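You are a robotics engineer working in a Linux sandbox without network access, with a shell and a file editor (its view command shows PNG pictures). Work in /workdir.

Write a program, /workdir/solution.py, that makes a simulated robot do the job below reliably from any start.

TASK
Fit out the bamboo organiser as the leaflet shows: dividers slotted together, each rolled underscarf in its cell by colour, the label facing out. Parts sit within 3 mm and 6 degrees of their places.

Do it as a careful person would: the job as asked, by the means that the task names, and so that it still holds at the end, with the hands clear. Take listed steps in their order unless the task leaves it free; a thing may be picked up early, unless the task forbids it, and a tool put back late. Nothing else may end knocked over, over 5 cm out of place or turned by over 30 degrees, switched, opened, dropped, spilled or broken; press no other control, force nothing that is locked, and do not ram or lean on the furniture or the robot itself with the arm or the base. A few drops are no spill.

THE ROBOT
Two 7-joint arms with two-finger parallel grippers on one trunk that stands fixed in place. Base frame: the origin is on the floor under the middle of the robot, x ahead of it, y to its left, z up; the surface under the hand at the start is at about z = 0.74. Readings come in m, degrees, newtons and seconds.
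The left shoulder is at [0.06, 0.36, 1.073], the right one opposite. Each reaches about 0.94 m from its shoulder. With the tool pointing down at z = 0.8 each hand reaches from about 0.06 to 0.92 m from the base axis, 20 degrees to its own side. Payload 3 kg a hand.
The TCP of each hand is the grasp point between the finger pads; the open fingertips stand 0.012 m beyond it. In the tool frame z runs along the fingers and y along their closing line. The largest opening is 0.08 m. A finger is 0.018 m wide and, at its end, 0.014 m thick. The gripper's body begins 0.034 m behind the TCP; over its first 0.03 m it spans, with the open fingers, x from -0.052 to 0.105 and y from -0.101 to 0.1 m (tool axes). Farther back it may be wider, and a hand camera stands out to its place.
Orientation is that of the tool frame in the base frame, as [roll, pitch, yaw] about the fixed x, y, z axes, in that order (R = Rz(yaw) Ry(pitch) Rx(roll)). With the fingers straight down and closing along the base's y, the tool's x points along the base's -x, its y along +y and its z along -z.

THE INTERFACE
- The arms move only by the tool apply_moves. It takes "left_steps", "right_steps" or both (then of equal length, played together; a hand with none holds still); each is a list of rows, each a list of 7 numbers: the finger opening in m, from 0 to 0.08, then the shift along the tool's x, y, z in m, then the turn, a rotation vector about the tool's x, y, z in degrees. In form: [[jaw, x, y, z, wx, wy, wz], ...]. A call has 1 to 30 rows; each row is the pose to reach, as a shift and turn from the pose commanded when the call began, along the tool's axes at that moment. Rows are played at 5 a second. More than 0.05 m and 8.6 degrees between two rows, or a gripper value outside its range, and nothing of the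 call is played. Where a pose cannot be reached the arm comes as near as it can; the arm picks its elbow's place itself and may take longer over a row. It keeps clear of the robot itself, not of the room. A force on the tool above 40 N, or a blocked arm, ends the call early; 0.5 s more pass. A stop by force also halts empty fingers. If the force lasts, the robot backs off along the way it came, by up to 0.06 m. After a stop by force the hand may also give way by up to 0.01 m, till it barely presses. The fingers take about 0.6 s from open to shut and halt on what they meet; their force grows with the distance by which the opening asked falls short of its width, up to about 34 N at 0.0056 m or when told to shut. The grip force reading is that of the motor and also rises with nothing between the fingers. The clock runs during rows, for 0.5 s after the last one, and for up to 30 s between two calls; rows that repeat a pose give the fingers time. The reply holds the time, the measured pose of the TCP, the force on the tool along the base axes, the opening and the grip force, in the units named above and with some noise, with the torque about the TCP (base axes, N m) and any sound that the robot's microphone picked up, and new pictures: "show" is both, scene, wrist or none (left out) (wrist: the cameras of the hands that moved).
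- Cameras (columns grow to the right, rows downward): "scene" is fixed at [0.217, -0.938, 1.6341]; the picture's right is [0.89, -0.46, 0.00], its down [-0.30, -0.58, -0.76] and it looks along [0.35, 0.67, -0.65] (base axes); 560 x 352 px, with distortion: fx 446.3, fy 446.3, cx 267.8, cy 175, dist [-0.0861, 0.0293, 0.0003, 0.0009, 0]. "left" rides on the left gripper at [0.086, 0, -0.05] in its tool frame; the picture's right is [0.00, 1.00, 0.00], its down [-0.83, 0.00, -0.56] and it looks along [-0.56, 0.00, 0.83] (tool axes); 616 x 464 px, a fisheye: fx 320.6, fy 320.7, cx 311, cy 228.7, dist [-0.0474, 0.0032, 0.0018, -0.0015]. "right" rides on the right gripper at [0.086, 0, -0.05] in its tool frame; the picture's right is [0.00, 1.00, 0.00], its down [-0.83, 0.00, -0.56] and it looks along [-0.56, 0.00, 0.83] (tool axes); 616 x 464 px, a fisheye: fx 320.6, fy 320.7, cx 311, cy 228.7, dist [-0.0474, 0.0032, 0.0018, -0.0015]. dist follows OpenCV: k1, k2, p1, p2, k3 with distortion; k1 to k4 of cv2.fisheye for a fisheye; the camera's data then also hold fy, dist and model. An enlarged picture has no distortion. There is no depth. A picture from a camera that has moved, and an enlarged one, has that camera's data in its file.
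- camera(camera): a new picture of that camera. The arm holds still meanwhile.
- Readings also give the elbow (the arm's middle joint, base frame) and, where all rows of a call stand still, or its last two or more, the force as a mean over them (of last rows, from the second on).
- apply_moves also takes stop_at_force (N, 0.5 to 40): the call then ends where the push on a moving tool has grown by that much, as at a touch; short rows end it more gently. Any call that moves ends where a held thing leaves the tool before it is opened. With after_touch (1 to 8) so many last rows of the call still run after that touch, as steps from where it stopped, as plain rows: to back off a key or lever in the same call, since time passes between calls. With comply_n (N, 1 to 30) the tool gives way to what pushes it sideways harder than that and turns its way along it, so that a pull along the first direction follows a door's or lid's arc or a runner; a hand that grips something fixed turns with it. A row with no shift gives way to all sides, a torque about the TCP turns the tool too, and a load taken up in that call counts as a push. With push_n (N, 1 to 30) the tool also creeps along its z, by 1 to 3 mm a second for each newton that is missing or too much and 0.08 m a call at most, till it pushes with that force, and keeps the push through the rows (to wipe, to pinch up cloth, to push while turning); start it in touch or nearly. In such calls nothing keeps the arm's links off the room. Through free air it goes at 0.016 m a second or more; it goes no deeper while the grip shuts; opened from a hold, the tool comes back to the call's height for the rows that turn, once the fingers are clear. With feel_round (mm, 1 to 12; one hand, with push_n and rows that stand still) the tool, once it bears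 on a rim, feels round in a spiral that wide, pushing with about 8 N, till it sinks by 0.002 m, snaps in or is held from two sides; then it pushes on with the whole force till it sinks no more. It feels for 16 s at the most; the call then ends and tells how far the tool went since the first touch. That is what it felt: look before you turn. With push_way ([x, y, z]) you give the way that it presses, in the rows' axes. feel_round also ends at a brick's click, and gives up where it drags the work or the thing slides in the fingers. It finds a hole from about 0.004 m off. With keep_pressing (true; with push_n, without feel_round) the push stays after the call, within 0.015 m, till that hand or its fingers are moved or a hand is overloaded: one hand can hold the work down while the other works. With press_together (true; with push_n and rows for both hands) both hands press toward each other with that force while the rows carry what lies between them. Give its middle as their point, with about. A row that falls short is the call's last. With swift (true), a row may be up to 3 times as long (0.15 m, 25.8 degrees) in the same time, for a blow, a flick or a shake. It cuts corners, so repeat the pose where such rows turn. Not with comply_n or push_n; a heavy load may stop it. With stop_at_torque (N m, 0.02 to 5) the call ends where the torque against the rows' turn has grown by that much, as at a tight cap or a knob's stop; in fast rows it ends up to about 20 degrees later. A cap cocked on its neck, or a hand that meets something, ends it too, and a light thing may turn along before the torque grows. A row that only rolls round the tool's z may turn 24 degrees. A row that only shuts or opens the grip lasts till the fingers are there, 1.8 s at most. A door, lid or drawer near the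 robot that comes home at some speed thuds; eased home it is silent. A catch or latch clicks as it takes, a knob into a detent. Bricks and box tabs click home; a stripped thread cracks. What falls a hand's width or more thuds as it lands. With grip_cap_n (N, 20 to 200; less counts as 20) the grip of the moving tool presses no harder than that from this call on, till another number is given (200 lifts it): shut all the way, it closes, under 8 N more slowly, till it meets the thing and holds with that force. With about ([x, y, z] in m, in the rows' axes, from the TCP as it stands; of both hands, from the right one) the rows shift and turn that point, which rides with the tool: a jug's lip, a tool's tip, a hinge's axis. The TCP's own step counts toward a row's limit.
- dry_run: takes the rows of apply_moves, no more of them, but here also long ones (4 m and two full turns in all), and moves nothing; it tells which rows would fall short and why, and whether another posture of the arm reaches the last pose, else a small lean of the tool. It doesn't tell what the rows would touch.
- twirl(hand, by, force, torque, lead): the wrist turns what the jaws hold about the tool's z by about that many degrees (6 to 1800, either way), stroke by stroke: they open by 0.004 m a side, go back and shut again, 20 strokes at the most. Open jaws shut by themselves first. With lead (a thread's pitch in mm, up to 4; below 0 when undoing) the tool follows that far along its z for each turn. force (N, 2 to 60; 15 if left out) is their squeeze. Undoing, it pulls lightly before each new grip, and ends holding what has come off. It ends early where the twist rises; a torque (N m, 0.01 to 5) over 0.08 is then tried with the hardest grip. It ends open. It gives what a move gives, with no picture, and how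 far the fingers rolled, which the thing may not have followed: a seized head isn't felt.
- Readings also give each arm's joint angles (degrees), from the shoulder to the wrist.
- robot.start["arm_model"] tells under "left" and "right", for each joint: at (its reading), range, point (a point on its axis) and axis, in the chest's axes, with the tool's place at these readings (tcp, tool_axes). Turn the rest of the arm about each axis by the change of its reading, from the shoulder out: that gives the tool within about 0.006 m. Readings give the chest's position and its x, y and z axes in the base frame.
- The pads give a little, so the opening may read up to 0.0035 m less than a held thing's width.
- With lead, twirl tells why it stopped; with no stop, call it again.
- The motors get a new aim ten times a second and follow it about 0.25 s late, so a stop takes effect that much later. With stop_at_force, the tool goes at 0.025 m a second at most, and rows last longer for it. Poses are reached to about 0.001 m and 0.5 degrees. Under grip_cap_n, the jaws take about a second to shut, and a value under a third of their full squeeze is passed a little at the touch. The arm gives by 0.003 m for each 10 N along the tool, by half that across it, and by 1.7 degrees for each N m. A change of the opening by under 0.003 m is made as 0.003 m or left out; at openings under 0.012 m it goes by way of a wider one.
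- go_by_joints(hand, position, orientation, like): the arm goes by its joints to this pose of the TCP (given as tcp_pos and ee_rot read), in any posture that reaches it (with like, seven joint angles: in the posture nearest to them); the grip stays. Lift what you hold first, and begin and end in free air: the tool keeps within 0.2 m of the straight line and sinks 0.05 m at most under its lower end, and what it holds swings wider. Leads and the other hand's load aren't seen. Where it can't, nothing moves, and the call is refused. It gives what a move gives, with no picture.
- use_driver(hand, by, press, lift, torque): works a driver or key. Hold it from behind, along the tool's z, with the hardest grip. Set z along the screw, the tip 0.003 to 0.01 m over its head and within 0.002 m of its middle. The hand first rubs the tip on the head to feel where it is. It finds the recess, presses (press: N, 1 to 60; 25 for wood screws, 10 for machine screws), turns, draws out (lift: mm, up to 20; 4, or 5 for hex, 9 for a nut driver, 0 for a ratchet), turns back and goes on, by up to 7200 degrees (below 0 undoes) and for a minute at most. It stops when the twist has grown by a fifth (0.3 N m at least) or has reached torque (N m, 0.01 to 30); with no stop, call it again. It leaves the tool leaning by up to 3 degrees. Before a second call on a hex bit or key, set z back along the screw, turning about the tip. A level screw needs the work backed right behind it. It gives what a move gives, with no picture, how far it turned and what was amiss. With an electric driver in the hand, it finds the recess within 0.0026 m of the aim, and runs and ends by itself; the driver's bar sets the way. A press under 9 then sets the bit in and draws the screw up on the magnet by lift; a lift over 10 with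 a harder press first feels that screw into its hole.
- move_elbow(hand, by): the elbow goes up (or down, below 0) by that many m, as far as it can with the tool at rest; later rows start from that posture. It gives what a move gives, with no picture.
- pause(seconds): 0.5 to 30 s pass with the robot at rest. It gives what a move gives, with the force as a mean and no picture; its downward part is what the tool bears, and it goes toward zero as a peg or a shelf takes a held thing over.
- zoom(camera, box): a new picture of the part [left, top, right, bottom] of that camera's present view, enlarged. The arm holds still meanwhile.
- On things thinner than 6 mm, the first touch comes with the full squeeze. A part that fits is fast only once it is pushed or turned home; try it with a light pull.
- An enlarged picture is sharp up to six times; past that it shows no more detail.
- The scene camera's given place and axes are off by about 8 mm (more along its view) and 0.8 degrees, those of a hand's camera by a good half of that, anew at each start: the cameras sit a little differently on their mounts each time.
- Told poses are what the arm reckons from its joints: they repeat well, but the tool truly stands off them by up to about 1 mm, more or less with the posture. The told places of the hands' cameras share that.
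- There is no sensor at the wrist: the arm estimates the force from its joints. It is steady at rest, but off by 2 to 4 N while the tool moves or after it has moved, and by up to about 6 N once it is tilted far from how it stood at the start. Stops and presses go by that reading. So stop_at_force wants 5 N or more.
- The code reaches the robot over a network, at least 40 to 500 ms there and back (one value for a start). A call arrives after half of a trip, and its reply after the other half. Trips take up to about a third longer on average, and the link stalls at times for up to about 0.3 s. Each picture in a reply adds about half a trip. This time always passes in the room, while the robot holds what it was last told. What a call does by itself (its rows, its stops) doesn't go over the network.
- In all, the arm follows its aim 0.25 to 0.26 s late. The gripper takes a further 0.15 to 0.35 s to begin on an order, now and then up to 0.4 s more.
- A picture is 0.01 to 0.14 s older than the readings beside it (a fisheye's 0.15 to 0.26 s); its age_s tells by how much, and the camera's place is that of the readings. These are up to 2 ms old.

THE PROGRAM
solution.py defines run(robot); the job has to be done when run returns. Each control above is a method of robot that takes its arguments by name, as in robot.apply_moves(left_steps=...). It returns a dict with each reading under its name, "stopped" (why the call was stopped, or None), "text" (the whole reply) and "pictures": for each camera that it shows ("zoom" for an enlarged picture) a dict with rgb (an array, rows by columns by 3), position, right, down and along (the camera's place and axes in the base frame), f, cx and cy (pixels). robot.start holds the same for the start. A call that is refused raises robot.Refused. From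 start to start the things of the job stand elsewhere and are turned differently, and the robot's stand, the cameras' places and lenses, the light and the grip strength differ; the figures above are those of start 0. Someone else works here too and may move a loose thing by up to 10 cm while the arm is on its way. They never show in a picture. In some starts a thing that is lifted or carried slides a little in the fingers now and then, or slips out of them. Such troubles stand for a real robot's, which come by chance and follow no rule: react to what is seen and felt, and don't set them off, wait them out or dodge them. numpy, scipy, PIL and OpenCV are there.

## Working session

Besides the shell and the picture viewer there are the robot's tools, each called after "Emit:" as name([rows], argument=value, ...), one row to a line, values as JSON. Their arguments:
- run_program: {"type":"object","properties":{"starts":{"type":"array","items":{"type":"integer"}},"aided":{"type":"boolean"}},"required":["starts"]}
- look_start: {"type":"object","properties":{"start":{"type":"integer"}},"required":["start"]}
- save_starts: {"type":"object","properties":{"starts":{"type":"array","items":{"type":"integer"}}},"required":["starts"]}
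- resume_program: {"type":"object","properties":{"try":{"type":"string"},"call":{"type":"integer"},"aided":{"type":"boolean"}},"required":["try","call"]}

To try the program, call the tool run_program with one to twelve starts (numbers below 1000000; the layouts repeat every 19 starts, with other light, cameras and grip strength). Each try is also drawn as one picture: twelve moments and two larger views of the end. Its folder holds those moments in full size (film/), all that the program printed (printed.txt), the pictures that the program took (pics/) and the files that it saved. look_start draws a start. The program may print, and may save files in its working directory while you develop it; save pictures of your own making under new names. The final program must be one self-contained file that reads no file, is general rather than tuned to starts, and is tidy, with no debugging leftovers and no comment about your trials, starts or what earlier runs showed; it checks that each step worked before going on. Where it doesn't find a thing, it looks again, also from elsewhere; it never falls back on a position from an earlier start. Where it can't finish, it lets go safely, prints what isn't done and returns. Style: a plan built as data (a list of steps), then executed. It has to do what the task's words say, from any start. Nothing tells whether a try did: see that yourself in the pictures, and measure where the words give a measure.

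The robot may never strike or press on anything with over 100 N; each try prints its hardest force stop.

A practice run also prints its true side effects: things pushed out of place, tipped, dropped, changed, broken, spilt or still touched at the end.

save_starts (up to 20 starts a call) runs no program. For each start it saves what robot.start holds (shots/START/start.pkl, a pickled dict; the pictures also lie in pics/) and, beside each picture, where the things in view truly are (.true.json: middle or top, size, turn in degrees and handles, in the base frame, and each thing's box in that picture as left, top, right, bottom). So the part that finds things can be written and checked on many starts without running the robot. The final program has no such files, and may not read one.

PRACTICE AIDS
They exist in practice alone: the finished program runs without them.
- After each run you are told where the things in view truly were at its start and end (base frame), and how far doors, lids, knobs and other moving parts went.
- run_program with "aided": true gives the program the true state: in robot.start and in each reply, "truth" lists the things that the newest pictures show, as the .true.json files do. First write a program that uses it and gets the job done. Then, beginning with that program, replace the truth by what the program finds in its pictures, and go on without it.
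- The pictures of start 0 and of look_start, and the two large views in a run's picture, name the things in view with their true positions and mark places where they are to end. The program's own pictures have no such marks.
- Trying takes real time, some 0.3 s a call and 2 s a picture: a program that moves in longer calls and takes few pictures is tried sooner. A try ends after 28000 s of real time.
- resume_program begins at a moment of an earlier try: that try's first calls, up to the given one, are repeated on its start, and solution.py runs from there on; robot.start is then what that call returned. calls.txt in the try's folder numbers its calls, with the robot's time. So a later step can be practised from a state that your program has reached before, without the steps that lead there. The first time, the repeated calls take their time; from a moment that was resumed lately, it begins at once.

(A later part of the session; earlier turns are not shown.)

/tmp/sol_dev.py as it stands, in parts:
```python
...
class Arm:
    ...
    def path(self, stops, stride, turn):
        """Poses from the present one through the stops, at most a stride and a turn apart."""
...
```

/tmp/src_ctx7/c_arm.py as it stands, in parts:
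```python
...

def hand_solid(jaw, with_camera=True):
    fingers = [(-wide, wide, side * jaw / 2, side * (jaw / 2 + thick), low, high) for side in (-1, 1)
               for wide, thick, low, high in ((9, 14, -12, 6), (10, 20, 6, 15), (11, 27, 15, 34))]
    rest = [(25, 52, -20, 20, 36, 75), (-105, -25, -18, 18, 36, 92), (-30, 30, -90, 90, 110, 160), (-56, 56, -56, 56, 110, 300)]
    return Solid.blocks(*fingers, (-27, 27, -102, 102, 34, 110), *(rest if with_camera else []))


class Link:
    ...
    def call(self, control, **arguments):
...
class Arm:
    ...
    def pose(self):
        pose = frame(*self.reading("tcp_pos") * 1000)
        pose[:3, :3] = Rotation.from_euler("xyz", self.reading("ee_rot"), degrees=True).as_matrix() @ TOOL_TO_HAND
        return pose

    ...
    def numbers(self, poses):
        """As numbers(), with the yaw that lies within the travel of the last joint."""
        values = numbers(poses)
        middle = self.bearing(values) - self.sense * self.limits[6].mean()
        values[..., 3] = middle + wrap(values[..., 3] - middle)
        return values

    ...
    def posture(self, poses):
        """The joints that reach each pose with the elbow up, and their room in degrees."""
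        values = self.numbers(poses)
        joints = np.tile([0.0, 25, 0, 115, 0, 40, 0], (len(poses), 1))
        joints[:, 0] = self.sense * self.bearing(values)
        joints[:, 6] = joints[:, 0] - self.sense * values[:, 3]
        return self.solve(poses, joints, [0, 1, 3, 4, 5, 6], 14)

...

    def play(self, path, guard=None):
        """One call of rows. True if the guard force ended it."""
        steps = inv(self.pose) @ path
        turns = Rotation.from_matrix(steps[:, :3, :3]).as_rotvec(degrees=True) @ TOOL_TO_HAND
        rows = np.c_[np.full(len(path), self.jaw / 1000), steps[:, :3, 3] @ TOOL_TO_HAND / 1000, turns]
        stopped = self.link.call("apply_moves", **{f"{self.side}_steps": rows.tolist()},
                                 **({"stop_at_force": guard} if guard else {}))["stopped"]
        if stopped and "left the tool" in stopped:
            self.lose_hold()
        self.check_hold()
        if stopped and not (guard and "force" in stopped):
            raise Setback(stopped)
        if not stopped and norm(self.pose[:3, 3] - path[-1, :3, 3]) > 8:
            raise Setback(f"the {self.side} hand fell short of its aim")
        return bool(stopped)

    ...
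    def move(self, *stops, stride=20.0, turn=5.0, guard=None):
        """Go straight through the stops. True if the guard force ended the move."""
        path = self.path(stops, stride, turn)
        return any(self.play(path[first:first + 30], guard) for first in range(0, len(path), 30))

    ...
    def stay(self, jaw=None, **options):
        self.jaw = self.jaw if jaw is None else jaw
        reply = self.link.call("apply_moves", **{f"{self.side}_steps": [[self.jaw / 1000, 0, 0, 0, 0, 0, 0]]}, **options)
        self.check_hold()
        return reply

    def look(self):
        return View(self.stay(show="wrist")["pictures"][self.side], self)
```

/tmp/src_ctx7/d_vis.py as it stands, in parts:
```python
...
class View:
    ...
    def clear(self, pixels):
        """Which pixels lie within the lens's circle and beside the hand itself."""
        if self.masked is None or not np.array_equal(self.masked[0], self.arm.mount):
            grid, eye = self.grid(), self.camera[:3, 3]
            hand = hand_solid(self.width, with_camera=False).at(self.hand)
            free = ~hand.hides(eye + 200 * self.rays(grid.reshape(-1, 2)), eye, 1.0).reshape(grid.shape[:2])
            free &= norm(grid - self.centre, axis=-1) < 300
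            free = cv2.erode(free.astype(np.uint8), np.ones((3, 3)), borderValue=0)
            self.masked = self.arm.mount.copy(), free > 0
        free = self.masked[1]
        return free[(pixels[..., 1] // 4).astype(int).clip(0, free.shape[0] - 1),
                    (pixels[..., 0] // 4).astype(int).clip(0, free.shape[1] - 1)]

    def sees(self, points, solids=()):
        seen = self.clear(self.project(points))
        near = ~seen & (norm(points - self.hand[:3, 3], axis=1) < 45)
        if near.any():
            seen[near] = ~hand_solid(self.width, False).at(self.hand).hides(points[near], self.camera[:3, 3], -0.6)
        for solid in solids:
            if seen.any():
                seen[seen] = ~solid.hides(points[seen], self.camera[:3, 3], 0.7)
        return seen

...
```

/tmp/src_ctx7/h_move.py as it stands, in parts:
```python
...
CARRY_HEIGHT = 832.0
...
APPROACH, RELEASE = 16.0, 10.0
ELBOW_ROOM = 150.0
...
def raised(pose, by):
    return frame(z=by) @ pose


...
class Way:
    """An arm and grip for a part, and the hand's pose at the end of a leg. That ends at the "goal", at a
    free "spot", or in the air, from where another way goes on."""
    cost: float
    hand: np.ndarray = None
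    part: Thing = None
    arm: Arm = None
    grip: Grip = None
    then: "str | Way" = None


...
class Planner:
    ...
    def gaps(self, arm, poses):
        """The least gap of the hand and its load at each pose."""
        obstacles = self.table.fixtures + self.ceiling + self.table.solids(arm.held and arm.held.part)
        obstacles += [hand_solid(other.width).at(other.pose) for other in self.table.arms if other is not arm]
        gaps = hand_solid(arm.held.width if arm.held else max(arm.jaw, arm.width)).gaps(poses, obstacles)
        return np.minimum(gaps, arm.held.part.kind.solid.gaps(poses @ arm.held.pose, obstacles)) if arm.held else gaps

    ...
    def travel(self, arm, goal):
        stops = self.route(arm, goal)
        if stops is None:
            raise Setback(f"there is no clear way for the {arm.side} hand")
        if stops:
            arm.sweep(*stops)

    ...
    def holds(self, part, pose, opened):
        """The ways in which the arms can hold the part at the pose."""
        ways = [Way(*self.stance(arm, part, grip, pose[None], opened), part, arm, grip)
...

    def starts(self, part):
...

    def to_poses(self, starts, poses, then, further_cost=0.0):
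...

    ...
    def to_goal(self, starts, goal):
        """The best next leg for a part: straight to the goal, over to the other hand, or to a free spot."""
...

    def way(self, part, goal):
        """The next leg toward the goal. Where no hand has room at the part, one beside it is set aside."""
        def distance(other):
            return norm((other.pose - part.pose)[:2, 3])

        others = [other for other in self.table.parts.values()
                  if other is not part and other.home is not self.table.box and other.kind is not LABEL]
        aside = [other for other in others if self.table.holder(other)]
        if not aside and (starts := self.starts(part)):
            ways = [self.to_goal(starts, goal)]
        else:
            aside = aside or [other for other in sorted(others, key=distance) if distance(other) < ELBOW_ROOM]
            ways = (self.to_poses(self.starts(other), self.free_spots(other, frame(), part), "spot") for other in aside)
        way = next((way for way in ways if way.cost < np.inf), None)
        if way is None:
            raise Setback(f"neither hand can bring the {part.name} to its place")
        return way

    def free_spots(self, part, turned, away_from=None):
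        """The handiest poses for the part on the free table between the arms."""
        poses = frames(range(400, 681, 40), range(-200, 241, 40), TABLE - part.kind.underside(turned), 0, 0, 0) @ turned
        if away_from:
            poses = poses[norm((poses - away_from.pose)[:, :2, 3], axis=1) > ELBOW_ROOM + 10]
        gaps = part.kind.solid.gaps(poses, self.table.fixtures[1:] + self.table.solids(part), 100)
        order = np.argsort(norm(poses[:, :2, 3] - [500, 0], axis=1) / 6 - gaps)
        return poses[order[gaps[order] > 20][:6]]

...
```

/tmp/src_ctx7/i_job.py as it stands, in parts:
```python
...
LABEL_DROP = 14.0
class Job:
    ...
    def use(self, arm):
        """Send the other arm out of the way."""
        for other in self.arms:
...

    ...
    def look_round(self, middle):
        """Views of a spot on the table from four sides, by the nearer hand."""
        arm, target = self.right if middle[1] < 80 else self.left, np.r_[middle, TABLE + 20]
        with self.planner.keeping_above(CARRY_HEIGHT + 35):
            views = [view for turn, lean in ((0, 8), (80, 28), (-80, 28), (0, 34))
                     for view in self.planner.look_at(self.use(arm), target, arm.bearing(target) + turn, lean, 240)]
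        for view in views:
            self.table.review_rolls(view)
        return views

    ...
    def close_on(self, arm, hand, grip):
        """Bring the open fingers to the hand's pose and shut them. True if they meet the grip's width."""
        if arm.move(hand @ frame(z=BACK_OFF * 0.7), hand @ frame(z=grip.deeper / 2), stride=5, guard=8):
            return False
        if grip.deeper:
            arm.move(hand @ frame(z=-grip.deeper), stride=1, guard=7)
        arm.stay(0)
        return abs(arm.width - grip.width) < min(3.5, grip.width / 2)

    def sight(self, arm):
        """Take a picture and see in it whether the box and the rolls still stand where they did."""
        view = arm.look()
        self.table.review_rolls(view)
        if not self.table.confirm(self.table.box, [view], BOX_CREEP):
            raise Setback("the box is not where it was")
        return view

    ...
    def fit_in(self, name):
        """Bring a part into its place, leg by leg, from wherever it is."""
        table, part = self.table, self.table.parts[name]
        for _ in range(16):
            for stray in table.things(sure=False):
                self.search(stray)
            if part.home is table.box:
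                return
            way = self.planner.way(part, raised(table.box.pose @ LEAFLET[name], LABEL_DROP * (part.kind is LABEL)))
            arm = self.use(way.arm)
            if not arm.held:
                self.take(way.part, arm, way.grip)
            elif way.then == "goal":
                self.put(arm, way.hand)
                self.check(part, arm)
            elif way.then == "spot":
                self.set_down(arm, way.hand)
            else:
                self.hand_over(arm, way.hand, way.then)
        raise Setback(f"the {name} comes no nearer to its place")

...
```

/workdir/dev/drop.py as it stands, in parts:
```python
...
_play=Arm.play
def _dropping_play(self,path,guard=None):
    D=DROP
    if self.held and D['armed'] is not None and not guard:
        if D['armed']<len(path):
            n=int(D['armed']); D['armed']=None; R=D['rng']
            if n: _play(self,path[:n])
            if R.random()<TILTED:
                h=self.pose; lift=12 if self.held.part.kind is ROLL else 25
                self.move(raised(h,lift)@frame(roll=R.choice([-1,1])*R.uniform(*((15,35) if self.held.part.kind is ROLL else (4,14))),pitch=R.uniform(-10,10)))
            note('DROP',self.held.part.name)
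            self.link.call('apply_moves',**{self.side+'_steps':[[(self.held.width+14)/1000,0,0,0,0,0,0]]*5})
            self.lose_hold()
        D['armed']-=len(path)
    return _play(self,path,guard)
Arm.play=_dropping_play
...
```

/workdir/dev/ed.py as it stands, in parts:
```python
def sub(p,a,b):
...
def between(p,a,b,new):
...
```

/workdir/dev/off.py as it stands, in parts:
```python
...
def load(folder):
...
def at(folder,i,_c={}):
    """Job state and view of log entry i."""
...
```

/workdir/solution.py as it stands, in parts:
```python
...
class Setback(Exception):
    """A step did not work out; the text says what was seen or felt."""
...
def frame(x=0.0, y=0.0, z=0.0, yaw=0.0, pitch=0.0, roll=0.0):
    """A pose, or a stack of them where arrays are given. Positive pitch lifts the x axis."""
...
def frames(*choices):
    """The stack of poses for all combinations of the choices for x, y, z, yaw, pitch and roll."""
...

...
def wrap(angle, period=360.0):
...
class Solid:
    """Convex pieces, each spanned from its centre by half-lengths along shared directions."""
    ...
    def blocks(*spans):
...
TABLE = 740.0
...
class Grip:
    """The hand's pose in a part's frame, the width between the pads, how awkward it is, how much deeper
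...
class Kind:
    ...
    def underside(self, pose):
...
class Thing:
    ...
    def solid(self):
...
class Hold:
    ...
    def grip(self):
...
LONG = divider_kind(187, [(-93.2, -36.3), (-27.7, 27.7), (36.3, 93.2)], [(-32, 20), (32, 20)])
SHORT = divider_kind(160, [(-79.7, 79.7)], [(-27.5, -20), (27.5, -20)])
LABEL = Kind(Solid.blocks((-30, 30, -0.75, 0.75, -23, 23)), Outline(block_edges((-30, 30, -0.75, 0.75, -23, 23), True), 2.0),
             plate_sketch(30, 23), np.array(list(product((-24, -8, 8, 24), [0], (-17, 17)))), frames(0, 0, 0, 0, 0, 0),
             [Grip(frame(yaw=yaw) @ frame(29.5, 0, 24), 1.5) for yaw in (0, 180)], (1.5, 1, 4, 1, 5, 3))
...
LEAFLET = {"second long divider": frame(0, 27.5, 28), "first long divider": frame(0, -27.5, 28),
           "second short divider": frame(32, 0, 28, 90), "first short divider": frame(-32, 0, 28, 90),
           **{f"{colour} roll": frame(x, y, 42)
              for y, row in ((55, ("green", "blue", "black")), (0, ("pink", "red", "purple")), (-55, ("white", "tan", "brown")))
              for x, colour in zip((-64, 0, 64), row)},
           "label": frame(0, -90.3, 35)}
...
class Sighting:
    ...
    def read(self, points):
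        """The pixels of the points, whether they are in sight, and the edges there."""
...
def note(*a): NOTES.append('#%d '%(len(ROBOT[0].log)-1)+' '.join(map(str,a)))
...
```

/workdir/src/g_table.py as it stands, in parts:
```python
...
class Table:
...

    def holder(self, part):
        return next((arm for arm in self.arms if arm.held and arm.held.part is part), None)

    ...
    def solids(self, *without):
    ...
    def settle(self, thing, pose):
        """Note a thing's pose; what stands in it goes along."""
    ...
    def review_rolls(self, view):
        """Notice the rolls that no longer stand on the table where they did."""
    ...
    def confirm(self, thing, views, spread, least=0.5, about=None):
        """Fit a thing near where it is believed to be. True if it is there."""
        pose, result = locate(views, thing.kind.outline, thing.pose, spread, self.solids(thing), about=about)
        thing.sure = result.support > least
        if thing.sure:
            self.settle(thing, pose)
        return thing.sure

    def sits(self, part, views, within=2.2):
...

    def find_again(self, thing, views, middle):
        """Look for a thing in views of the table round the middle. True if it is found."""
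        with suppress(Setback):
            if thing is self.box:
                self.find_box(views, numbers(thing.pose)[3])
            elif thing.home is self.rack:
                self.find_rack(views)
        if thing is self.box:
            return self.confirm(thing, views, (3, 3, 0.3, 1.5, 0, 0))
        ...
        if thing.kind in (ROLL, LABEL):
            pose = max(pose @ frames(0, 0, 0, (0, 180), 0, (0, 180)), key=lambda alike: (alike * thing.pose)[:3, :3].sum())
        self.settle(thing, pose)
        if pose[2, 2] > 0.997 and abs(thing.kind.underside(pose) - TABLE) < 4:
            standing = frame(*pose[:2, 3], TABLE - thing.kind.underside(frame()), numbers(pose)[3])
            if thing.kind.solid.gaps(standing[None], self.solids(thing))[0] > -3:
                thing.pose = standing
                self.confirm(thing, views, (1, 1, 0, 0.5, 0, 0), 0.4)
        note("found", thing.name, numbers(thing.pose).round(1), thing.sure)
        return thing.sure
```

```bash
cd /workdir/dev; grep -l RESUME * 2>/dev/null; ls -t | head -30; cat t47.py; cat t42.py; cat sim.py | head -60; ls ../runs | tail -8
```

```text
wrap.py
t51.py
t50.py
t49.py
t48.py
cs
mkcases.py
found.py
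drop.py
x_plates.py
x_edge.py
t42.py
t47.py
t46.py
t45.py
x_rolls.py
t44.py
sim.py
t43.py
states.pkl
t41.py
hunt.py
t40.py
t39.py
cases.py
t38.py
off.py
wrap.py
t37.py
shots.py
trace.py
from sim import *
import warnings; warnings.simplefilter('ignore')
stub(); Job.check=lambda s,part,arm:setattr(part,'home',s.table.box)
for run,i,name in [('017_start81',57,'second long divider'),('017_start81',73,'second long divider'),('017_start82',49,'second long divider'),('017_start83',49,'second long divider'),('018_start89',164,'black roll'),('018_start86',107,'green roll')]:
    f='/workdir/runs/'+run; job,v=at(f,i); L=at.__defaults__[0][f]
    sim=Sim({**L[0][2],**L[i-1][2]}); sim.setup(job); link=job.left.link; link.robot=sim; link.readings=sim.r
    T=job.table; p=T.parts[name]; out=[]; traced(job,out); t0=time.time()
    for a in job.arms:
        if a.held: a.held=None; p.pose=frame(609,-135,774); p.home=None
    try: job.fit_in(name)
    except Setback as e: out.append('[%s]'%e)
    print(run,i,numbers(p.pose),' '.join(out),sim.calls,round(time.time()-t0))
from sim import *
D=states(); stub(); Job.check=lambda s,part,arm:setattr(part,"home",s.table.box); R=np.random.default_rng(int(sys.argv[2])); names=list(LEAFLET)
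for it in range(int(sys.argv[3])):
    n=R.choice(list(D)); sim,job=make(D[n]); T=job.table
    k=R.integers(4,13) if sys.argv[1]=='roll' else R.integers(0,4)
    for nm in names[:k]: T.parts[nm].pose=T.box.pose@LEAFLET[nm]; T.parts[nm].home=T.box
    part=T.parts[names[k]]; a=part.pose[:2,3]; b=(T.box.pose@LEAFLET[part.name])[:2,3]; part.home=None
    while True:
        xy=a+(b-a)*R.random()+R.normal(0,40,2)
        turned=frame(yaw=R.uniform(0,360) if part.kind is ROLL else numbers(part.pose)[3]+R.normal(0,25),roll=R.choice([-90,90]))
        pose=frame(*xy,TABLE-part.kind.underside(turned))@turned
        if part.kind.solid.gaps(pose[None],T.fixtures[1:]+T.solids(part))[0]>0: break
    part.pose=pose; out=[]; traced(job,out); t0=time.time()
    gap=part.kind.solid.gaps(pose[None],T.fixtures[1:]+T.solids(part))[0]
    try: job.fit_in(part.name)
    except Setback as e: out.append('[%s]'%e+(str([a.numbers(a.pose).round(0) for a in job.arms])+str([a.reading('joint angles').round(0) for a in job.arms]) if 'neither' not in str(e) else ''))
    print(n,part.name,numbers(pose).round(0),'gap',round(gap),' '.join(out),'calls',sim.calls,round(time.time()-t0),flush=True)
from off import *
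import sol_dev as S
class Sim:
    class Refused(Exception): pass
    def __init__(s,start):
        s.start=start; s.r={k:v for k,v in start.items() if k not in('pictures','truth')}; s.calls=0; s.rows=0; s.gj=0; s.maxel=0; s.mingap=99
    def setup(s,job): s.job=job
    def put(s,side,J):
        A=getattr(s.job,side); tcp,hand,piv,_=A.forward(J[None])
        s.r[side+'_joint angles']=J.tolist(); s.maxel=max(s.maxel,piv[0,3,1]); return tcp[0],hand[0]
    def apply_moves(s,show=None,stop_at_force=None,**kw):
        s.r=dict(s.r); s.r['stopped']=None; s.calls+=1
        for key,rows in kw.items():
            side=key.split('_')[0]; A=getattr(s.job,side); P0=A.pose; J=A.reading('joint angles'); prev=np.zeros(7)
            assert len(rows)<=30
            for row in np.array(rows):
                s.rows+=1
                assert norm(row[1:4]-prev[1:4])<=.05 and (Rotation.from_rotvec(row[4:],degrees=True)*Rotation.from_rotvec(prev[4:],degrees=True).inv()).magnitude()<np.radians(8.6); prev=row
                D=frame(*row[1:4]@TOOL_TO_HAND*1000); D[:3,:3]=Rotation.from_rotvec(row[4:]@TOOL_TO_HAND,degrees=True).as_matrix()
                P=P0@D; Js,room=A.solve(P[None],J[None],list(range(7)),6); J=Js[0]; s.put(side,J)
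                if room[0]<0: s.r['stopped']='sim: out of reach or elbow'; break
            s.r[side+'_tcp_pos']=(P[:3,3]/1000).tolist(); s.r[side+'_ee_rot']=Rotation.from_matrix(P[:3,:3]@TOOL_TO_HAND).as_euler('xyz',degrees=True).tolist()
            if row[0]>0: s.r[side+'_width']=row[0]
            elif s.r[side+'_width']>0.0105 and not A.held: s.r[side+'_width']=0.068 if s.r[side+'_width']>0.079 else s.r[side+'_width']-0.016
        return s.r
    def go_by_joints(s,hand,position,orientation,like):
        s.r=dict(s.r); s.gj+=1; s.put(hand,np.array(like)); return s.r
class V0:
    def __init__(s,arm): s.arm=arm; s.hand=arm.pose
def states():
    p='/workdir/dev/states.pkl'
    D=pickle.load(open(p,'rb')) if os.path.exists(p) else {}
    for n,f in sorted(surveys().items()):
        if n in D: continue
        link,A,V,truth=load(f); T=Table([A['left'],A['right']]); views=V['left']+V['right']
        T.settle(T.box,T.find_box(V['left'][:3])); T.find_fixtures(V['left'][:3]+V['right'][:5])
        T.calibrate(A['left'],V['left'][:7],20); T.calibrate(A['right'],V['right'],1)
        T.find_fixtures(views); T.find_rolls(views); T.find_rack(V['left'][:7]); T.find_holder(views)
        D[n]=dict(start=link.robot.start,poses={t.name:t.pose for t in T.things()},fix=[(f.centres,f.halves,f.directions) for f in T.fixtures],wall=A['left'].elbow_limit+135)
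        pickle.dump(D,open(p,'wb'))
    return D
def make(d):
    sim=Sim(d['start']); job=Job(sim); sim.setup(job); T=job.table
    for t in [T.box,T.rack,*T.parts.values()]: t.pose,t.sure=d['poses'][t.name].copy(),True
    T.fixtures=[Solid(*f) for f in d['fix']]
    for a in job.arms: a.elbow_limit=d['wall']-135
    return sim,job
def stub():
    Job.lower_label=lambda s,arm,aim,seat,*a:(arm.move(aim(72,0,5.5),aim(50,0,5.5),aim(seat)),True)[1]; Arm.look=lambda s:V0(s); Table.review_rolls=lambda *a:None; Table.confirm=lambda *a,**k:True
    S.locate=lambda views,o,pose,*a,**k:(pose,Fit(np.zeros(6),1,100,np.zeros(6)))
def traced(job,out):
    for nm in('take','set_down','hand_over'):
        def f(*a,nm=nm,ch=getattr(job,nm)):
            if nm=='take':
                part,arm,grip=a; p=np.degrees(np.arcsin(grip.pose[2,0])); out.append(arm.side[0].upper()+('e' if grip.width in(40,68) else '%.0f'%p if abs(p)>1 else ''))
            else: out.append({'set_down':'v','hand_over':'>'}[nm])
            return ch(*a)
        setattr(job,nm,f)
if __name__=='__main__':
    D=states(); stub()
018_start89
019_start84
020_start90
020_start91
020_start92
020_start93
020_start94
020_start95
```

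```bash
cd /workdir/dev; cat > t52.py <<'E'
from off import *
import collections
W=collections.defaultdict(list)
for f in sorted(glob.glob('/workdir/runs/01[78]_*')+glob.glob('/workdir/runs/020_*')):
    if not os.path.exists(f+'/log.pkl'): continue
    L=pickle.load(open(f+'/log.pkl','rb'))
    for i,e in enumerate(L[:-1]):
        for s in ('left','right'):
            r=e[1].get(s+'_steps')
            if r and len(r)==1 and r[0]==[0]*7 and 'show' not in e[1] and L[i+1][3]:
                h=L[i+1][3]['arms'][s][4]
                if h and not e[3]['arms'][s][4]: W[h[2]].append(round(e[2][s+'_width']*1000,1))
    del L
for k,v in W.items(): print(k,len(v),np.percentile(v,[0,5,50,95,100]), sorted(v)[-4:])
E
python -W ignore t52.py
```

```text
4 92 [3.   3.1  3.4  3.69 5.4 ] [3.8, 3.8, 3.9, 5.4]
40 13 [38.6  38.6  38.9  40.68 42.9 ] [39.2, 39.2, 39.2, 42.9]
45 68 [43.9  44.2  44.65 45.1  45.2 ] [45.1, 45.2, 45.2, 45.2]
1.5 4 [1.   1.   1.1  1.28 1.3 ] [1.0, 1.0, 1.2, 1.3]
68 2 [67.7 67.7 67.7 67.7 67.7] [67.7, 67.7]
```

```bash
cd /workdir/dev; grep -l -i resume *.py *.sh ../*.sh 2>/dev/null; cat res*.* mkres* 2>/dev/null; ls | tr '\n' ' '; for r in 91 94 95; do echo == $r; cat ../runs/020_start$r/printed.txt | head -12; tail -4 ../runs/020_start$r/notes.txt; done; sed -n '110,120p' ../runs/020_start91/calls.txt | cut -c1-150
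```

```text
wrap.py
ana1.py ana2.py base.py cal.pkl cases.py collect.py cs drop.py ed.py exp1.py exp2.py exp3.py exp4.py exp5.py exp6.py exp7.py found.py g1.py g2.py g3.py hold.py hunt.py judge.py kin.py lay.py mkcases.py mont.py off.py r1.py r2.py replay.py s2.py s3.py s4.py shots.py showlog.py sim.py states.pkl t1.py t10.py t11.py t12.py t13.py t14.py t15.py t16.py t17.py t18.py t19.py t2.py t20.py t21.py t22.py t23.py t24.py t25.py t26.py t27.py t28.py t29.py t3.py t30.py t31.py t32.py t33.py t34.py t35.py t36.py t37.py t38.py t39.py t4.py t40.py t41.py t42.py t43.py t44.py t45.py t46.py t47.py t48.py t49.py t5.py t50.py t51.py t52.py t6.py t7.py t8.py t9.py trace.py unsure.py vis0.py wrap.py x_cam.npy x_edge.py x_plates.py x_rolls.py x_tcp.npy == 91
#59 fit the first long divider: the first long divider is no longer between the fingers
#74 fit the second short divider: the second short divider is no longer between the fingers
#107 fit the first short divider: the first short divider is no longer between the fingers
#116 fit the first short divider: neither hand can bring the first short divider to its place
#116 fit the first short divider: neither hand can bring the first short divider to its place
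#116 fit the first short divider: neither hand can bring the first short divider to its place
#116 fit the first short divider: neither hand can bring the first short divider to its place
#116 fit the first short divider: neither hand can bring the first short divider to its place
#117 Not done: fit the first short divider; clear the hands
#117 cpu 28 real 135
#83 found second short divider [ 6.623e+02  3.043e+02  7.639e+02  3.690e+01 -8.000e-01 -1.000e-01] True
#100 check second short divider 0.67 207 [ 0.   0.2 -0.1 -0.   0.6 -0. ]
#106 DROP first short divider
#116 found first short divider [ 6.826e+02  2.137e+02  7.432e+02 -5.800e+00 -6.000e-01 -9.160e+01] True
== 94
#39 fit the second long divider: the second long divider is no longer between the fingers
#70 fit the second long divider: neither hand can bring the second long divider to its place
#71 fit the second long divider: neither hand can bring the second long divider to its place
#71 fit the second long divider: neither hand can bring the second long divider to its place
#71 fit the second long divider: neither hand can bring the second long divider to its place
#71 fit the second long divider: neither hand can bring the second long divider to its place
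#79 Not done: fit the second long divider; fit the first long divider; fit the second short divider; fit the first short divider; clear the hands
#79 cpu 20 real 87
#38 DROP second long divider
#48 found second long divider [ 6.230e+02  2.241e+02  7.528e+02  1.437e+02 -1.000e-01 -1.217e+02] True
== 95
#40 fit the second long divider: the second long divider is no longer between the fingers
#73 fit the first long divider: the first long divider is no longer between the fingers
#106 fit the second short divider: the second short divider is no longer between the fingers
#146 fit the second short divider: the fingers did not get hold of the second short divider
#168 fit the second short divider: the second short divider is not where it was
#200 fit the second short divider: the fingers did not get hold of the second short divider
#246 fit the first short divider: the first short divider is no longer between the fingers
#255 fit the first short divider: neither hand can bring the first short divider to its place
#255 fit the first short divider: neither hand can bring the first short divider to its place
#255 fit the first short divider: neither hand can bring the first short divider to its place
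#255 fit the first short divider: neither hand can bring the first short divider to its place
#255 fit the first short divider: neither hand can bring the first short divider to its place
#210 found second short divider [590.8  92.3 791.9  89.4   1.  -89.1] True
#237 check second short divider 0.72 217 [ 0.  -0.2 -0.1  0.3 -0.7 -0. ]
#245 DROP first short divider
#255 found first short divider [6.740e+02 1.968e+02 7.427e+02 1.519e+02 6.000e-01 8.370e+01] True
110 271.1 s apply_moves
111 274.9 s apply_moves
112 276.1 s apply_moves
113 281.4 s apply_moves
114 282.5 s apply_moves
115 285.9 s apply_moves
116 287.0 s apply_moves
117 297.4 s apply_moves
```

```bash
cd /workdir/dev; cat > /tmp/e1.py <<'E'
from ed import *
sub('c_arm.py','''    rest = [(25, 52, -20, 20, 36, 75), (-105, -25, -18, 18, 36, 92), (-30, 30, -90, 90, 110, 160), (-56, 56, -56, 56, 110, 300)]
    return Solid.blocks(*fingers, (-27, 27, -102, 102, 34, 110), *(rest if with_camera else []))''','''    rest = [(-9, 9, -jaw / 2, jaw / 2, -12, 34), (25, 52, -20, 20, 36, 75), (-105, -25, -18, 18, 36, 92),
            (-30, 30, -90, 90, 110, 160), (-56, 56, -56, 56, 110, 300)]
    return Solid.blocks(*fingers, (-27, 27, -102, 102, 34, 110), *(rest if whole else []))''')
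sub('c_arm.py','''def hand_solid(jaw, with_camera=True):
''','''def hand_solid(jaw, whole=True):
    """The room that a hand takes up, or only those pieces of it that its own camera sees."""
''')
sub('d_vis.py','with_camera=False','whole=False')
sub('d_vis.py','hand_solid(self.width, False)','hand_solid(self.width, whole=False)')
sub('c_arm.py','''    def play(self, path, guard=None):
        """One call of rows. True if the guard force ended it."""''','''    def play(self, path, guard=None, push=None):
        """One call of rows, which may keep pushing along the fingers. True if the guard force ended it."""''')
sub('c_arm.py','''        stopped = self.link.call("apply_moves", **{f"{self.side}_steps": rows.tolist()},
                                 **({"stop_at_force": guard} if guard else {}))["stopped"]
''','''        options = {f"{self.side}_steps": rows.tolist(), "stop_at_force": guard, "push_n": push}
        stopped = self.link.call("apply_moves", **{name: value for name, value in options.items() if value})["stopped"]
''')
sub('c_arm.py','''if not stopped and norm(self.pose''','''if not (stopped or push) and norm(self.pose''')
sub('i_job.py','''        return abs(arm.width - grip.width) < min(3.5, grip.width / 2)''','''        return -min(3.5, grip.width / 2) < arm.width - grip.width < 1.6''')
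between('g_table.py','''        self.settle(thing, pose)
        if pose[2, 2] > 0.997''','''        note("found"''','''        self.settle(thing, pose)
        self.straighten(thing, views)
''')
sub('g_table.py','''    def find_again(self, thing, views, middle):''','''    def straighten(self, part, views):
        """A part that was found nearly upright or flat, or nearly on the table, is taken to be just that."""
        values = numbers(part.pose)
        leans = wrap(values[4:], 90)
        if abs(values[4]) < 45:
            values[4:] -= leans * (abs(leans) < (4, 7))
        height = part.kind.underside(frame(*values)) - TABLE
        values[2] -= height * (abs(height) < 4)
        if part.kind.solid.gaps(frame(*values)[None], self.solids(part))[0] > -3:
            part.pose = frame(*values)
            self.confirm(part, views, (1, 1, abs(height) >= 4, 0.5, 0, 0), 0.4)

    def find_again(self, thing, views, middle):''')
between('h_move.py','''    def way(self, part, goal):''','''    def free_spots''','''    def drags(self, part):
        """Straight pulls under the shut fingertips that bring a lying divider to where a hand has room at it."""
        obstacles = self.table.fixtures[1:] + self.table.solids(part)
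        least = min(0, part.kind.solid.gaps(part.pose[None], obstacles)[0]) - 1
        lying = frame(*part.pose[:2, 3], TABLE + 2, numbers(part.pose)[3], 0, 90)
        presses = lying @ frame(roll=-90) @ frames(0, 0, 14, range(0, 360, 30), 0, 0)
        pulls = []
        for length, bearing in product((60, 110, 170, 240), np.radians(range(0, 360, 15))):
            shifts = frame(*np.linspace(0, length, 12) * [[np.cos(bearing)], [np.sin(bearing)]])
            end = shifts[-1] @ lying
            if end[0, 3] > 400 and part.kind.solid.gaps(shifts @ part.pose, obstacles).min() > least:
                pulls.append((length / 5 - part.kind.solid.gaps(end[None], obstacles, 100)[0], shifts, end))
        for _, shifts, end in sorted(pulls, key=lambda pull: pull[0])[:12]:
            if self.holds(part, end, APPROACH):
                for arm, hand in product(self.table.arms, presses):
                    hands = np.concatenate([shifts @ hand, raised(shifts @ hand, CARRY_HEIGHT - TABLE)])
                    if hand_solid(0).gaps(hands, obstacles).min() > 6 and arm.posture(hands)[1].min() > 10:
                        yield Way(0.0, shifts[-1] @ hand, part, arm, Grip(inv(part.pose) @ hand, 0), "dragged")

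    def ways(self, part, goal):
        """Legs toward the goal. Where no hand has room at the part, it is dragged out or one beside it is set aside."""
        def distance(other):
            return norm((other.pose - part.pose)[:2, 3])

        others = [other for other in self.table.parts.values()
                  if other is not part and other.home is not self.table.box and other.kind is not LABEL]
        aside = [other for other in others if self.table.holder(other)]
        if not aside and (starts := self.starts(part)):
            yield self.to_goal(starts, goal)
        if not aside and not self.table.holder(part):
            if part.kind in (LONG, SHORT) and abs(part.pose[2, 1]) > 0.7:
                yield from self.drags(part)
            aside = [other for other in sorted(others, key=distance) if distance(other) < ELBOW_ROOM]
        for other in aside:
            yield self.to_poses(self.starts(other), self.free_spots(other, frame(), part), "spot")

''')
sub('h_move.py','''That ends at the "goal", at a
    free "spot", or in the air, from where another way goes on."""''','''That ends at the "goal", at a
    free "spot", with the part "dragged" along, or in the air, from where another way goes on."""''')
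sub('i_job.py','''            way = self.planner.way(part, raised(table.box.pose @ LEAFLET[name], LABEL_DROP * (part.kind is LABEL)))
            arm = self.use(way.arm)
            if not arm.held:''','''            goal = raised(table.box.pose @ LEAFLET[name], LABEL_DROP * (part.kind is LABEL))
            way = next((way for way in self.planner.ways(part, goal) if way.cost < np.inf), None)
            if way is None:
                part.sure = bool(table.holder(part))
                raise Setback(f"neither hand can bring the {name} to its place")
            arm = self.use(way.arm)
            if way.then == "dragged":
                self.drag(part, arm, part.pose @ way.grip.pose, way.hand)
            elif not arm.held:''')
sub('i_job.py','''    def sight(self, arm):''','''    def drag(self, part, arm, start, end):
        """Press the shut fingertips on a lying part and draw it along, from one pose of the hand to the other."""
        arm.stay(0)
        self.planner.travel(arm, raised(start, CARRY_HEIGHT - TABLE))
        self.table.review_rolls(arm.look())
        part.sure = False
        if arm.move(raised(start, -6), stride=3, guard=6):
            shift = frame(*(end - start)[:2, 3])
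            arm.play(arm.path([shift @ arm.pose], 9, 5), push=8)
            part.pose = shift @ part.pose
        arm.move(raised(arm.pose, CARRY_HEIGHT - TABLE), stride=8)

    def sight(self, arm):''')
E
PYTHONPATH=. python /tmp/e1.py; sed -i 's/def _dropping_play(self,path,guard=None):/def _dropping_play(self,path,guard=None,push=None):/; s/return _play(self,path,guard)/return _play(self,path,guard,push)/' drop.py
cat > mkres.py <<'E'
# usage: mkres.py run call [extra files]  -> builds solution.py that resumes after that call
import sys,pickle,base64,subprocess
L=pickle.load(open('/workdir/runs/%s/log.pkl'%sys.argv[1],'rb')); i=int(sys.argv[2])
st=L[i+1][3]; start=dict(L[0][2]); start.pop('truth',None)
import numpy as np
start['pictures']={k:{**v,'rgb':np.zeros((464,616,3),np.uint8)} for k,v in start['pictures'].items() if k!='scene'}
import zlib
blob=base64.b64encode(zlib.compress(pickle.dumps(dict(start=start,state=st)))).decode()
open('/tmp/res.py','w').write('import zlib\nRESUME=pickle.loads(zlib.decompress(base64.b64decode("%s")))\n'%blob+''.join(open(f).read() for f in sys.argv[3:]))
subprocess.run(['/workdir/build.sh','dev','/tmp/res.py'])
E
cat > t53.py <<'E'
from off import *
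for run,i,name in [('020_start91',117,'first short divider'),('020_start94',49,'second long divider'),('020_start95',256,'first short divider')]:
    job,_=at('/workdir/runs/'+run,i); T=job.table; p=T.parts[name]; t0=time.time()
    w=next((w for w in job.planner.ways(p,T.box.pose@LEAFLET[name]) if w.cost<np.inf),None)
    print(run,numbers(p.pose),numbers(T.box.pose)[[0,1,3]],numbers(T.rack.pose)[[0,1,3]],w and (w.then,w.arm.side,w.part.name,numbers(w.hand)),round(time.time()-t0,1))
E
python -W ignore t53.py
```

```text
020_start91 [682.57 213.68 743.15  -5.78  -0.57 -91.62] [671.94  71.71 172.7 ] [638.92 334.32  37.54] None 0.4
020_start94 [ 623.    224.09  752.78  143.7    -0.08 -121.66] [601.64  62.79 -97.64] [665.61 332.85 -15.95] ('spot', 'left', 'second short divider', array([398.,  80., 775.,   0.,  -0.,   0.])) 1.1
020_start95 [673.99 196.77 742.74 151.9    0.56  83.66] [651.45  65.5  161.79] [568.93 332.02  -2.89] None 0.6
```

```bash
cd /workdir/dev; cat > t54.py <<'E'
from off import *
for run,i,name in [('020_start91',117,'first short divider'),('020_start94',49,'second long divider'),('020_start95',256,'first short divider')]:
    job,_=at('/workdir/runs/'+run,i); T=job.table; part=T.parts[name]; self=job.planner
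    obstacles = self.table.fixtures[1:] + self.table.solids(part)
    least = min(0, part.kind.solid.gaps(part.pose[None], obstacles)[0]) - 1
    lying = frame(*part.pose[:2, 3], TABLE + 2, numbers(part.pose)[3], 0, 90)
    presses = lying @ frame(roll=-90) @ frames(0, 0, 14, range(0, 360, 30), 0, 0)
    print(run,least,hand_solid(0).gaps(presses,obstacles),job.left.posture(presses)[1])
    for length, bearing in product((60, 110, 170, 240), np.radians(range(0, 360, 15))):
        shifts = frame(*np.linspace(0, length, 12) * [[np.cos(bearing)], [np.sin(bearing)]])
        end = shifts[-1] @ lying
        if end[0, 3] > 400 and part.kind.solid.gaps(shifts @ part.pose, obstacles).min() > least:
            print(length,np.degrees(bearing).round(),part.kind.solid.gaps(end[None], obstacles, 100)[0].round(),len(self.holds(part,end,APPROACH)),np.array([hand_solid(0).gaps(shifts@h,obstacles).min() for h in presses]).round())
E
python -W ignore t54.py
```

```text
020_start91 -1 [-1.  -1.  -1.   1.  -0.2 -1.  -1.  -1.  -1.   1.  -0.2 -1. ] [55.35 55.35 51.56 21.57 -8.43  6.43 36.43 55.36 55.36 55.36 55.36 55.36]
60 165.0 1 0 [-1. -1. -1.  1. -1. -1. -1. -1. -1.  1. -1. -1.]
60 180.0 17 0 [-1. -1. -1.  1. -1. -1. -1. -1. -1.  1. -1. -1.]
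60 195.0 6 0 [-1. -1. -1.  1. -0. -1. -1. -1. -1.  1. -0. -1.]
110 180.0 16 4 [-1. -1. -1.  1. -1. -1. -1. -1. -1.  1. -1. -1.]
170 180.0 14 12 [-1. -1. -1.  1. -1. -1. -1. -1. -1.  1. -1. -1.]
240 180.0 63 16 [-1. -1. -1.  1. -1. -1. -1. -1. -1.  1. -1. -1.]
020_start94 -1.0011402037951456 [-1. -1. -1.  0.  1. -1. -1. -1. -1.  0.  1. -1.] [ 6.26 36.26 57.84 57.83 57.83 57.83 57.82 57.82 57.83 51.73 21.73 -8.27]
60 135.0 -4 1 [-2. -2. -1. -1. -1. -2. -2. -2. -1. -1. -1. -2.]
60 150.0 4 1 [-1. -1. -1.  0. -1. -1. -1. -1. -1.  0. -1. -1.]
60 165.0 5 3 [-1. -1. -1.  0. -1. -1. -1. -1. -1.  0. -1. -1.]
110 150.0 10 5 [-1. -1. -1.  0. -1. -1. -1. -1. -1.  0. -1. -1.]
110 165.0 12 9 [-1. -1. -1.  0. -1. -1. -1. -1. -1.  0. -1. -1.]
170 150.0 46 6 [-1. -1. -1.  0. -1. -1. -1. -1. -1.  0. -1. -1.]
170 165.0 20 11 [-1. -1. -1.  0. -1. -1. -1. -1. -1.  0. -1. -1.]
240 150.0 69 4 [-1. -1. -1.  0. -1. -1. -1. -1. -1.  0. -1. -1.]
020_start95 -1 [ 0.2  0.2  0.2 -1.   0.2  0.2  0.2  0.2  0.2 -1.   0.2  0.2] [ 15.78  45.78  55.89  55.89  55.89  55.89  55.89  55.89  55.88  42.21  12.21 -14.22]
60 0.0 1 0 [ 0.  0.  0. -1.  0.  0.  0.  0.  0. -1.  0.  0.]
60 15.0 3 0 [ 0.  0.  0. -1.  0.  0.  0.  0.  0. -1.  0.  0.]
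60 30.0 9 0 [ 0.  0.  0. -1.  0.  0.  0.  0.  0. -1.  0.  0.]
60 45.0 17 2 [ 0.  0.  0. -1.  0.  0.  0.  0.  0. -1.  0.  0.]
60 60.0 28 2 [ 0.  0.  0. -1. -1.  0.  0.  0.  0. -1. -1.  0.]
60 75.0 18 0 [ 0.  0.  0. -1. -1.  0.  0.  0.  0. -1. -1.  0.]
60 90.0 2 0 [ 0.  0.  0. -1. -1.  0.  0.  0.  0. -1. -1.  0.]
60 330.0 0 0 [-1. -3.  0. -1.  0. -2. -1. -3.  0. -1.  0. -2.]
60 345.0 3 0 [ 0.  0.  0. -1.  0.  0.  0.  0.  0. -1.  0.  0.]
110 60.0 10 6 [ 0.  0.  0. -1. -1.  0.  0.  0.  0. -1. -1.  0.]
110 75.0 28 5 [ 0.  0.  0. -1. -1.  0.  0.  0.  0. -1. -1.  0.]
110 90.0 0 6 [ 0.  0.  0. -1. -1. -1.  0.  0.  0. -1. -1. -1.]
170 60.0 27 4 [ 0.  0.  0. -1. -1.  0.  0.  0.  0. -1. -1.  0.]
170 75.0 41 4 [ 0.  0.  0. -1. -1.  0.  0.  0.  0. -1. -1.  0.]
240 60.0 64 3 [ 0.  0.  0. -1. -1.  0.  0.  0.  0. -1. -1.  0.]
240 75.0 40 1 [ -7.  -7.  -5.  -6. -10.  -3.  -7.  -7.  -5.  -1.  -1.   0.]
```

```bash
cd /workdir/dev; cat > t54.py <<'E'
from off import *
for run,i,name in [('020_start91',117,'first short divider'),('020_start94',49,'second long divider'),('020_start95',256,'first short divider')]:
    job,_=at('/workdir/runs/'+run,i); T=job.table; part=T.parts[name]; self=job.planner
    obstacles = self.table.fixtures[1:] + self.table.solids(part)
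    least = min(0, part.kind.solid.gaps(part.pose[None], obstacles)[0]) - 1
    lying = frame(*part.pose[:2, 3], TABLE + 2, numbers(part.pose)[3], 0, 90)
    P=frames((-65,0,65), 0, 2, range(0, 360, 30), (0,-15,-30,15), (0,-15,15))
    presses = lying @ frame(roll=-90) @ P@frame(z=12)
    for length, bearing in product((60, 110, 170, 240), np.radians(range(0, 360, 15))):
        shifts = frame(*np.linspace(0, length, 12) * [[np.cos(bearing)], [np.sin(bearing)]])
        end = shifts[-1] @ lying
        if end[0, 3] > 400 and part.kind.solid.gaps(shifts @ part.pose, obstacles).min() > least and self.holds(part,end,APPROACH):
            g=hand_solid(0).gaps((shifts[:,None]@presses).reshape(-1,4,4),obstacles).reshape(12,-1).min(0)
            o=np.argsort(-g)[:3]; lv=abs(numbers(P)[:,5])<1; o2=np.argsort(-g*lv)[:2]
            print(run[-2:],length,np.degrees(bearing).round(),part.kind.solid.gaps(end[None], obstacles, 100)[0].round(),[(int(g[k]),numbers(P[k])[[0,3,4,5]].round().astype(int).tolist()) for k in [*o,*o2]])
E
python -W ignore t54.py
```

```text
91 110 180.0 16 [(13, [-65, 120, -30, -15]), (7, [-65, 120, -15, -15]), (6, [-65, 60, -15, -15]), (5, [-65, 150, -30, 0]), (1, [-65, -90, 0, 0])]
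91 170 180.0 14 [(13, [-65, 120, -30, -15]), (7, [-65, 120, -15, -15]), (6, [-65, 60, -15, -15]), (5, [-65, 150, -30, 0]), (1, [-65, -90, 0, 0])]
91 240 180.0 63 [(13, [-65, 120, -30, -15]), (7, [-65, 120, -15, -15]), (6, [-65, 60, -15, -15]), (5, [-65, 150, -30, 0]), (1, [-65, -90, 0, 0])]
94 60 135.0 -4 [(16, [65, 120, -15, 15]), (14, [65, 90, -15, 15]), (11, [65, 150, 0, 15]), (7, [65, 90, -15, 0]), (0, [-65, 120, 0, 0])]
94 60 150.0 4 [(16, [65, 120, -15, 15]), (14, [65, 90, -15, 15]), (11, [65, 150, 0, 15]), (7, [65, 90, -15, 0]), (3, [65, 90, 0, 0])]
94 60 165.0 5 [(16, [65, 120, -15, 15]), (14, [65, 90, -15, 15]), (11, [65, 150, 0, 15]), (7, [65, 90, -15, 0]), (4, [65, 120, -30, 0])]
94 110 150.0 10 [(16, [65, 120, -15, 15]), (14, [65, 90, -15, 15]), (11, [65, 150, 0, 15]), (7, [65, 90, -15, 0]), (3, [65, 90, 0, 0])]
94 110 165.0 12 [(16, [65, 120, -15, 15]), (14, [65, 90, -15, 15]), (11, [65, 150, 0, 15]), (7, [65, 90, -15, 0]), (4, [65, 120, -30, 0])]
94 170 150.0 46 [(16, [65, 120, -15, 15]), (14, [65, 90, -15, 15]), (11, [65, 150, 0, 15]), (7, [65, 90, -15, 0]), (3, [65, 90, 0, 0])]
94 170 165.0 20 [(16, [65, 120, -15, 15]), (14, [65, 90, -15, 15]), (11, [65, 150, 0, 15]), (7, [65, 90, -15, 0]), (4, [65, 120, -30, 0])]
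94 240 150.0 69 [(16, [65, 120, -15, 15]), (14, [65, 90, -15, 15]), (11, [65, 150, 0, 15]), (7, [65, 90, -15, 0]), (3, [65, 90, 0, 0])]
95 60 45.0 17 [(20, [0, -120, -30, -15]), (15, [0, 150, 15, -15]), (15, [0, -30, -15, 15]), (0, [0, -120, 0, 0]), (0, [65, 180, 0, 0])]
95 60 60.0 28 [(20, [0, -120, -30, -15]), (16, [0, 150, 15, -15]), (16, [0, -30, -15, 15]), (0, [0, -120, 0, 0]), (0, [-65, -120, 0, 0])]
95 110 60.0 10 [(16, [0, 150, 15, -15]), (16, [0, -30, -15, 15]), (15, [0, -120, -30, -15]), (0, [0, -120, 0, 0]), (0, [65, 180, 0, 0])]
95 110 75.0 28 [(13, [0, -30, -15, 15]), (13, [0, 150, 15, -15]), (12, [0, 60, 15, 15]), (0, [0, -120, 0, 0]), (0, [-65, -120, 0, 0])]
95 110 90.0 0 [(14, [-65, -120, -15, -15]), (13, [-65, -120, -30, -15]), (11, [0, 0, 0, 15]), (0, [-65, 120, 15, 0]), (0, [-65, -60, -15, 0])]
95 170 60.0 27 [(11, [0, 30, 0, 15]), (8, [0, -150, -15, -15]), (6, [0, 150, 0, -15]), (0, [0, -120, 0, 0]), (0, [65, 180, 0, 0])]
95 170 75.0 41 [(12, [0, 120, 15, -15]), (12, [0, -60, -15, 15]), (11, [0, 0, 0, 15]), (0, [0, -120, 0, 0]), (0, [0, -30, 0, 0])]
95 240 60.0 64 [(2, [0, 180, -15, -15]), (0, [0, 150, 0, -15]), (0, [0, -120, 0, 0]), (0, [0, -120, 0, 0]), (0, [0, -30, 0, 0])]
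95 240 75.0 40 [(0, [-65, 180, 0, 0]), (0, [0, -30, 0, 0]), (0, [-65, -150, 0, 0]), (0, [0, -30, 0, 0]), (0, [-65, 180, 0, 0])]
```

```bash
cd /workdir/dev; cat > /tmp/e1.py <<'E'
from ed import *
sub('c_arm.py','''    def play(self, path, guard=None, push=None):
        """One call of rows, which may keep pushing along the fingers. True if the guard force ended it."""''','''    def play(self, path, guard=None):
        """One call of rows. True if the guard force ended it."""''')
sub('c_arm.py','''        options = {f"{self.side}_steps": rows.tolist(), "stop_at_force": guard, "push_n": push}
        stopped = self.link.call("apply_moves", **{name: value for name, value in options.items() if value})["stopped"]
''','''        stopped = self.link.call("apply_moves", **{f"{self.side}_steps": rows.tolist()},
                                 **({"stop_at_force": guard} if guard else {}))["stopped"]
''')
sub('c_arm.py','''if not (stopped or push) and norm(self.pose''','''if not stopped and norm(self.pose''')
between('h_move.py','''    def drags(self, part):''','''    def ways(''','''    def drags(self, part):
        """Straight pulls under the shut fingertips that bring a lying divider to where a hand has room at it."""
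        obstacles = self.table.fixtures[1:] + self.table.solids(part)
        least = min(0, part.kind.solid.gaps(part.pose[None], obstacles)[0]) - 1
        spot, pulls = frame(*part.pose[:2, 3], TABLE + 2, numbers(part.pose)[3]), []
        for length, bearing in product((60, 110, 170, 240), np.radians(range(0, 360, 15))):
            shifts = frame(*np.linspace(0, length, 12) * [[np.cos(bearing)], [np.sin(bearing)]])
            end = shifts[-1] @ spot @ frame(roll=90)
            if end[0, 3] > 400 and part.kind.solid.gaps(shifts @ part.pose, obstacles).min() > least:
                pulls.append((length / 5 - part.kind.solid.gaps(end[None], obstacles, 60)[0], shifts, end))
        presses = spot @ frames((0, -60, 60), 0, 2, range(0, 360, 30), (0, -15, -30, 15), (0, -15, 15)) @ frame(z=12)
        for _, shifts, end in sorted(pulls, key=lambda pull: pull[0])[:12]:
            hands = shifts[:, None] @ presses
            gaps = hand_solid(0).gaps(hands.reshape(-1, 4, 4), obstacles, 12).reshape(len(shifts), -1).min(0)
            if gaps.max() > 5 and self.holds(part, end, APPROACH):
                for index, arm in product(np.argsort(-gaps, kind="stable")[:10], self.table.arms):
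                    path = hands[:, index]
                    if gaps[index] > 5 and arm.posture(np.concatenate([path, raised(path, 100)]))[1].min() > 10:
                        yield Way(0.0, path[-1], part, arm, Grip(inv(part.pose) @ path[0], 0), "dragged")

''')
sub('i_job.py','''            shift = frame(*(end - start)[:2, 3])
            arm.play(arm.path([shift @ arm.pose], 9, 5), push=8)
''','''            pressing, shift = raised(arm.pose, -2), frame(*(end - start)[:2, 3])
            arm.move(pressing, shift @ pressing, stride=9)
''')
E
PYTHONPATH=. python /tmp/e1.py; sed -i 's/,push=None//; s/,guard,push)/,guard)/' drop.py; python -W ignore t53.py; echo 'del PLAN[5:-1]' > /tmp/only4.py; python mkres.py 020_start91 116 /tmp/only4.py
```

```text
020_start91 [682.57 213.68 743.15  -5.78  -0.57 -91.62] [671.94  71.71 172.7 ] [638.92 334.32  37.54] ('dragged', 'right', 'first short divider', array([378.81, 221.18, 755.2 , 114.22, -15.  , -15.  ])) 0.4
020_start94 [ 623.    224.09  752.78  143.7    -0.08 -121.66] [601.64  62.79 -97.64] [665.61 332.85 -15.95] ('dragged', 'right', 'second long divider', array([ 423.14,  344.03,  755.2 , -126.3 ,  -15.  ,   15.  ])) 0.3
020_start95 [673.99 196.77 742.74 151.9    0.56  83.66] [651.45  65.5  161.79] [568.93 332.02  -2.89] ('dragged', 'left', 'first short divider', array([ 704.9 ,  252.96,  755.2 , -148.1 ,   15.  ,   15.  ])) 0.3
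1684 solution.py
```

```bash
cd /workdir/dev; cat > /tmp/e1.py <<'E'
from ed import *
between('h_move.py','''        for _, shifts, end in sorted(pulls''','''    def ways(''','''        arm = self.table.nearer_arm(spot[:2, 3])
        for _, shifts, end in sorted(pulls, key=lambda pull: pull[0])[:12]:
            paths = shifts @ presses[:, None]
            gaps = hand_solid(0).gaps(paths.reshape(-1, 4, 4), obstacles, 12).reshape(len(paths), -1).min(1)
            if gaps.max() > 5 and self.holds(part, end, APPROACH):
                for path in paths[np.argsort(-gaps, kind="stable")[:min(30, (gaps > 5).sum())]]:
                    if arm.posture(np.concatenate([path, raised(path, 100)]))[1].min() > 10:
                        yield Way(0.0, path[-1], part, arm, Grip(inv(part.pose) @ path[0], 0), "dragged")

''')
sub('g_table.py','''    def holder(self, part):''','''    def nearer_arm(self, spot):
        return next(arm for arm in self.arms if arm.side == ("right" if spot[1] < 80 else "left"))

    def holder(self, part):''')
sub('i_job.py','''self.right if middle[1] < 80 else self.left, np.r_''','''self.table.nearer_arm(middle), np.r_''')
E
PYTHONPATH=. python /tmp/e1.py; python -W ignore t53.py; python mkres.py 020_start91 116 /tmp/only4.py
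```

```text
020_start91 [682.57 213.68 743.15  -5.78  -0.57 -91.62] [671.94  71.71 172.7 ] [638.92 334.32  37.54] ('dragged', 'left', 'first short divider', array([507.66, 223.73, 754.04, 114.22, -30.  , -15.  ])) 1.0
020_start94 [ 623.    224.09  752.78  143.7    -0.08 -121.66] [601.64  62.79 -97.64] [665.61 332.85 -15.95] ('dragged', 'left', 'second long divider', array([424.  , 341.97, 755.2 , -96.3 , -15.  ,  15.  ])) 0.3
020_start95 [673.99 196.77 742.74 151.9    0.56  83.66] [651.45  65.5  161.79] [568.93 332.02  -2.89] ('dragged', 'left', 'first short divider', array([ 704.9 ,  252.96,  755.2 , -148.1 ,   15.  ,   15.  ])) 0.3
1687 solution.py
```

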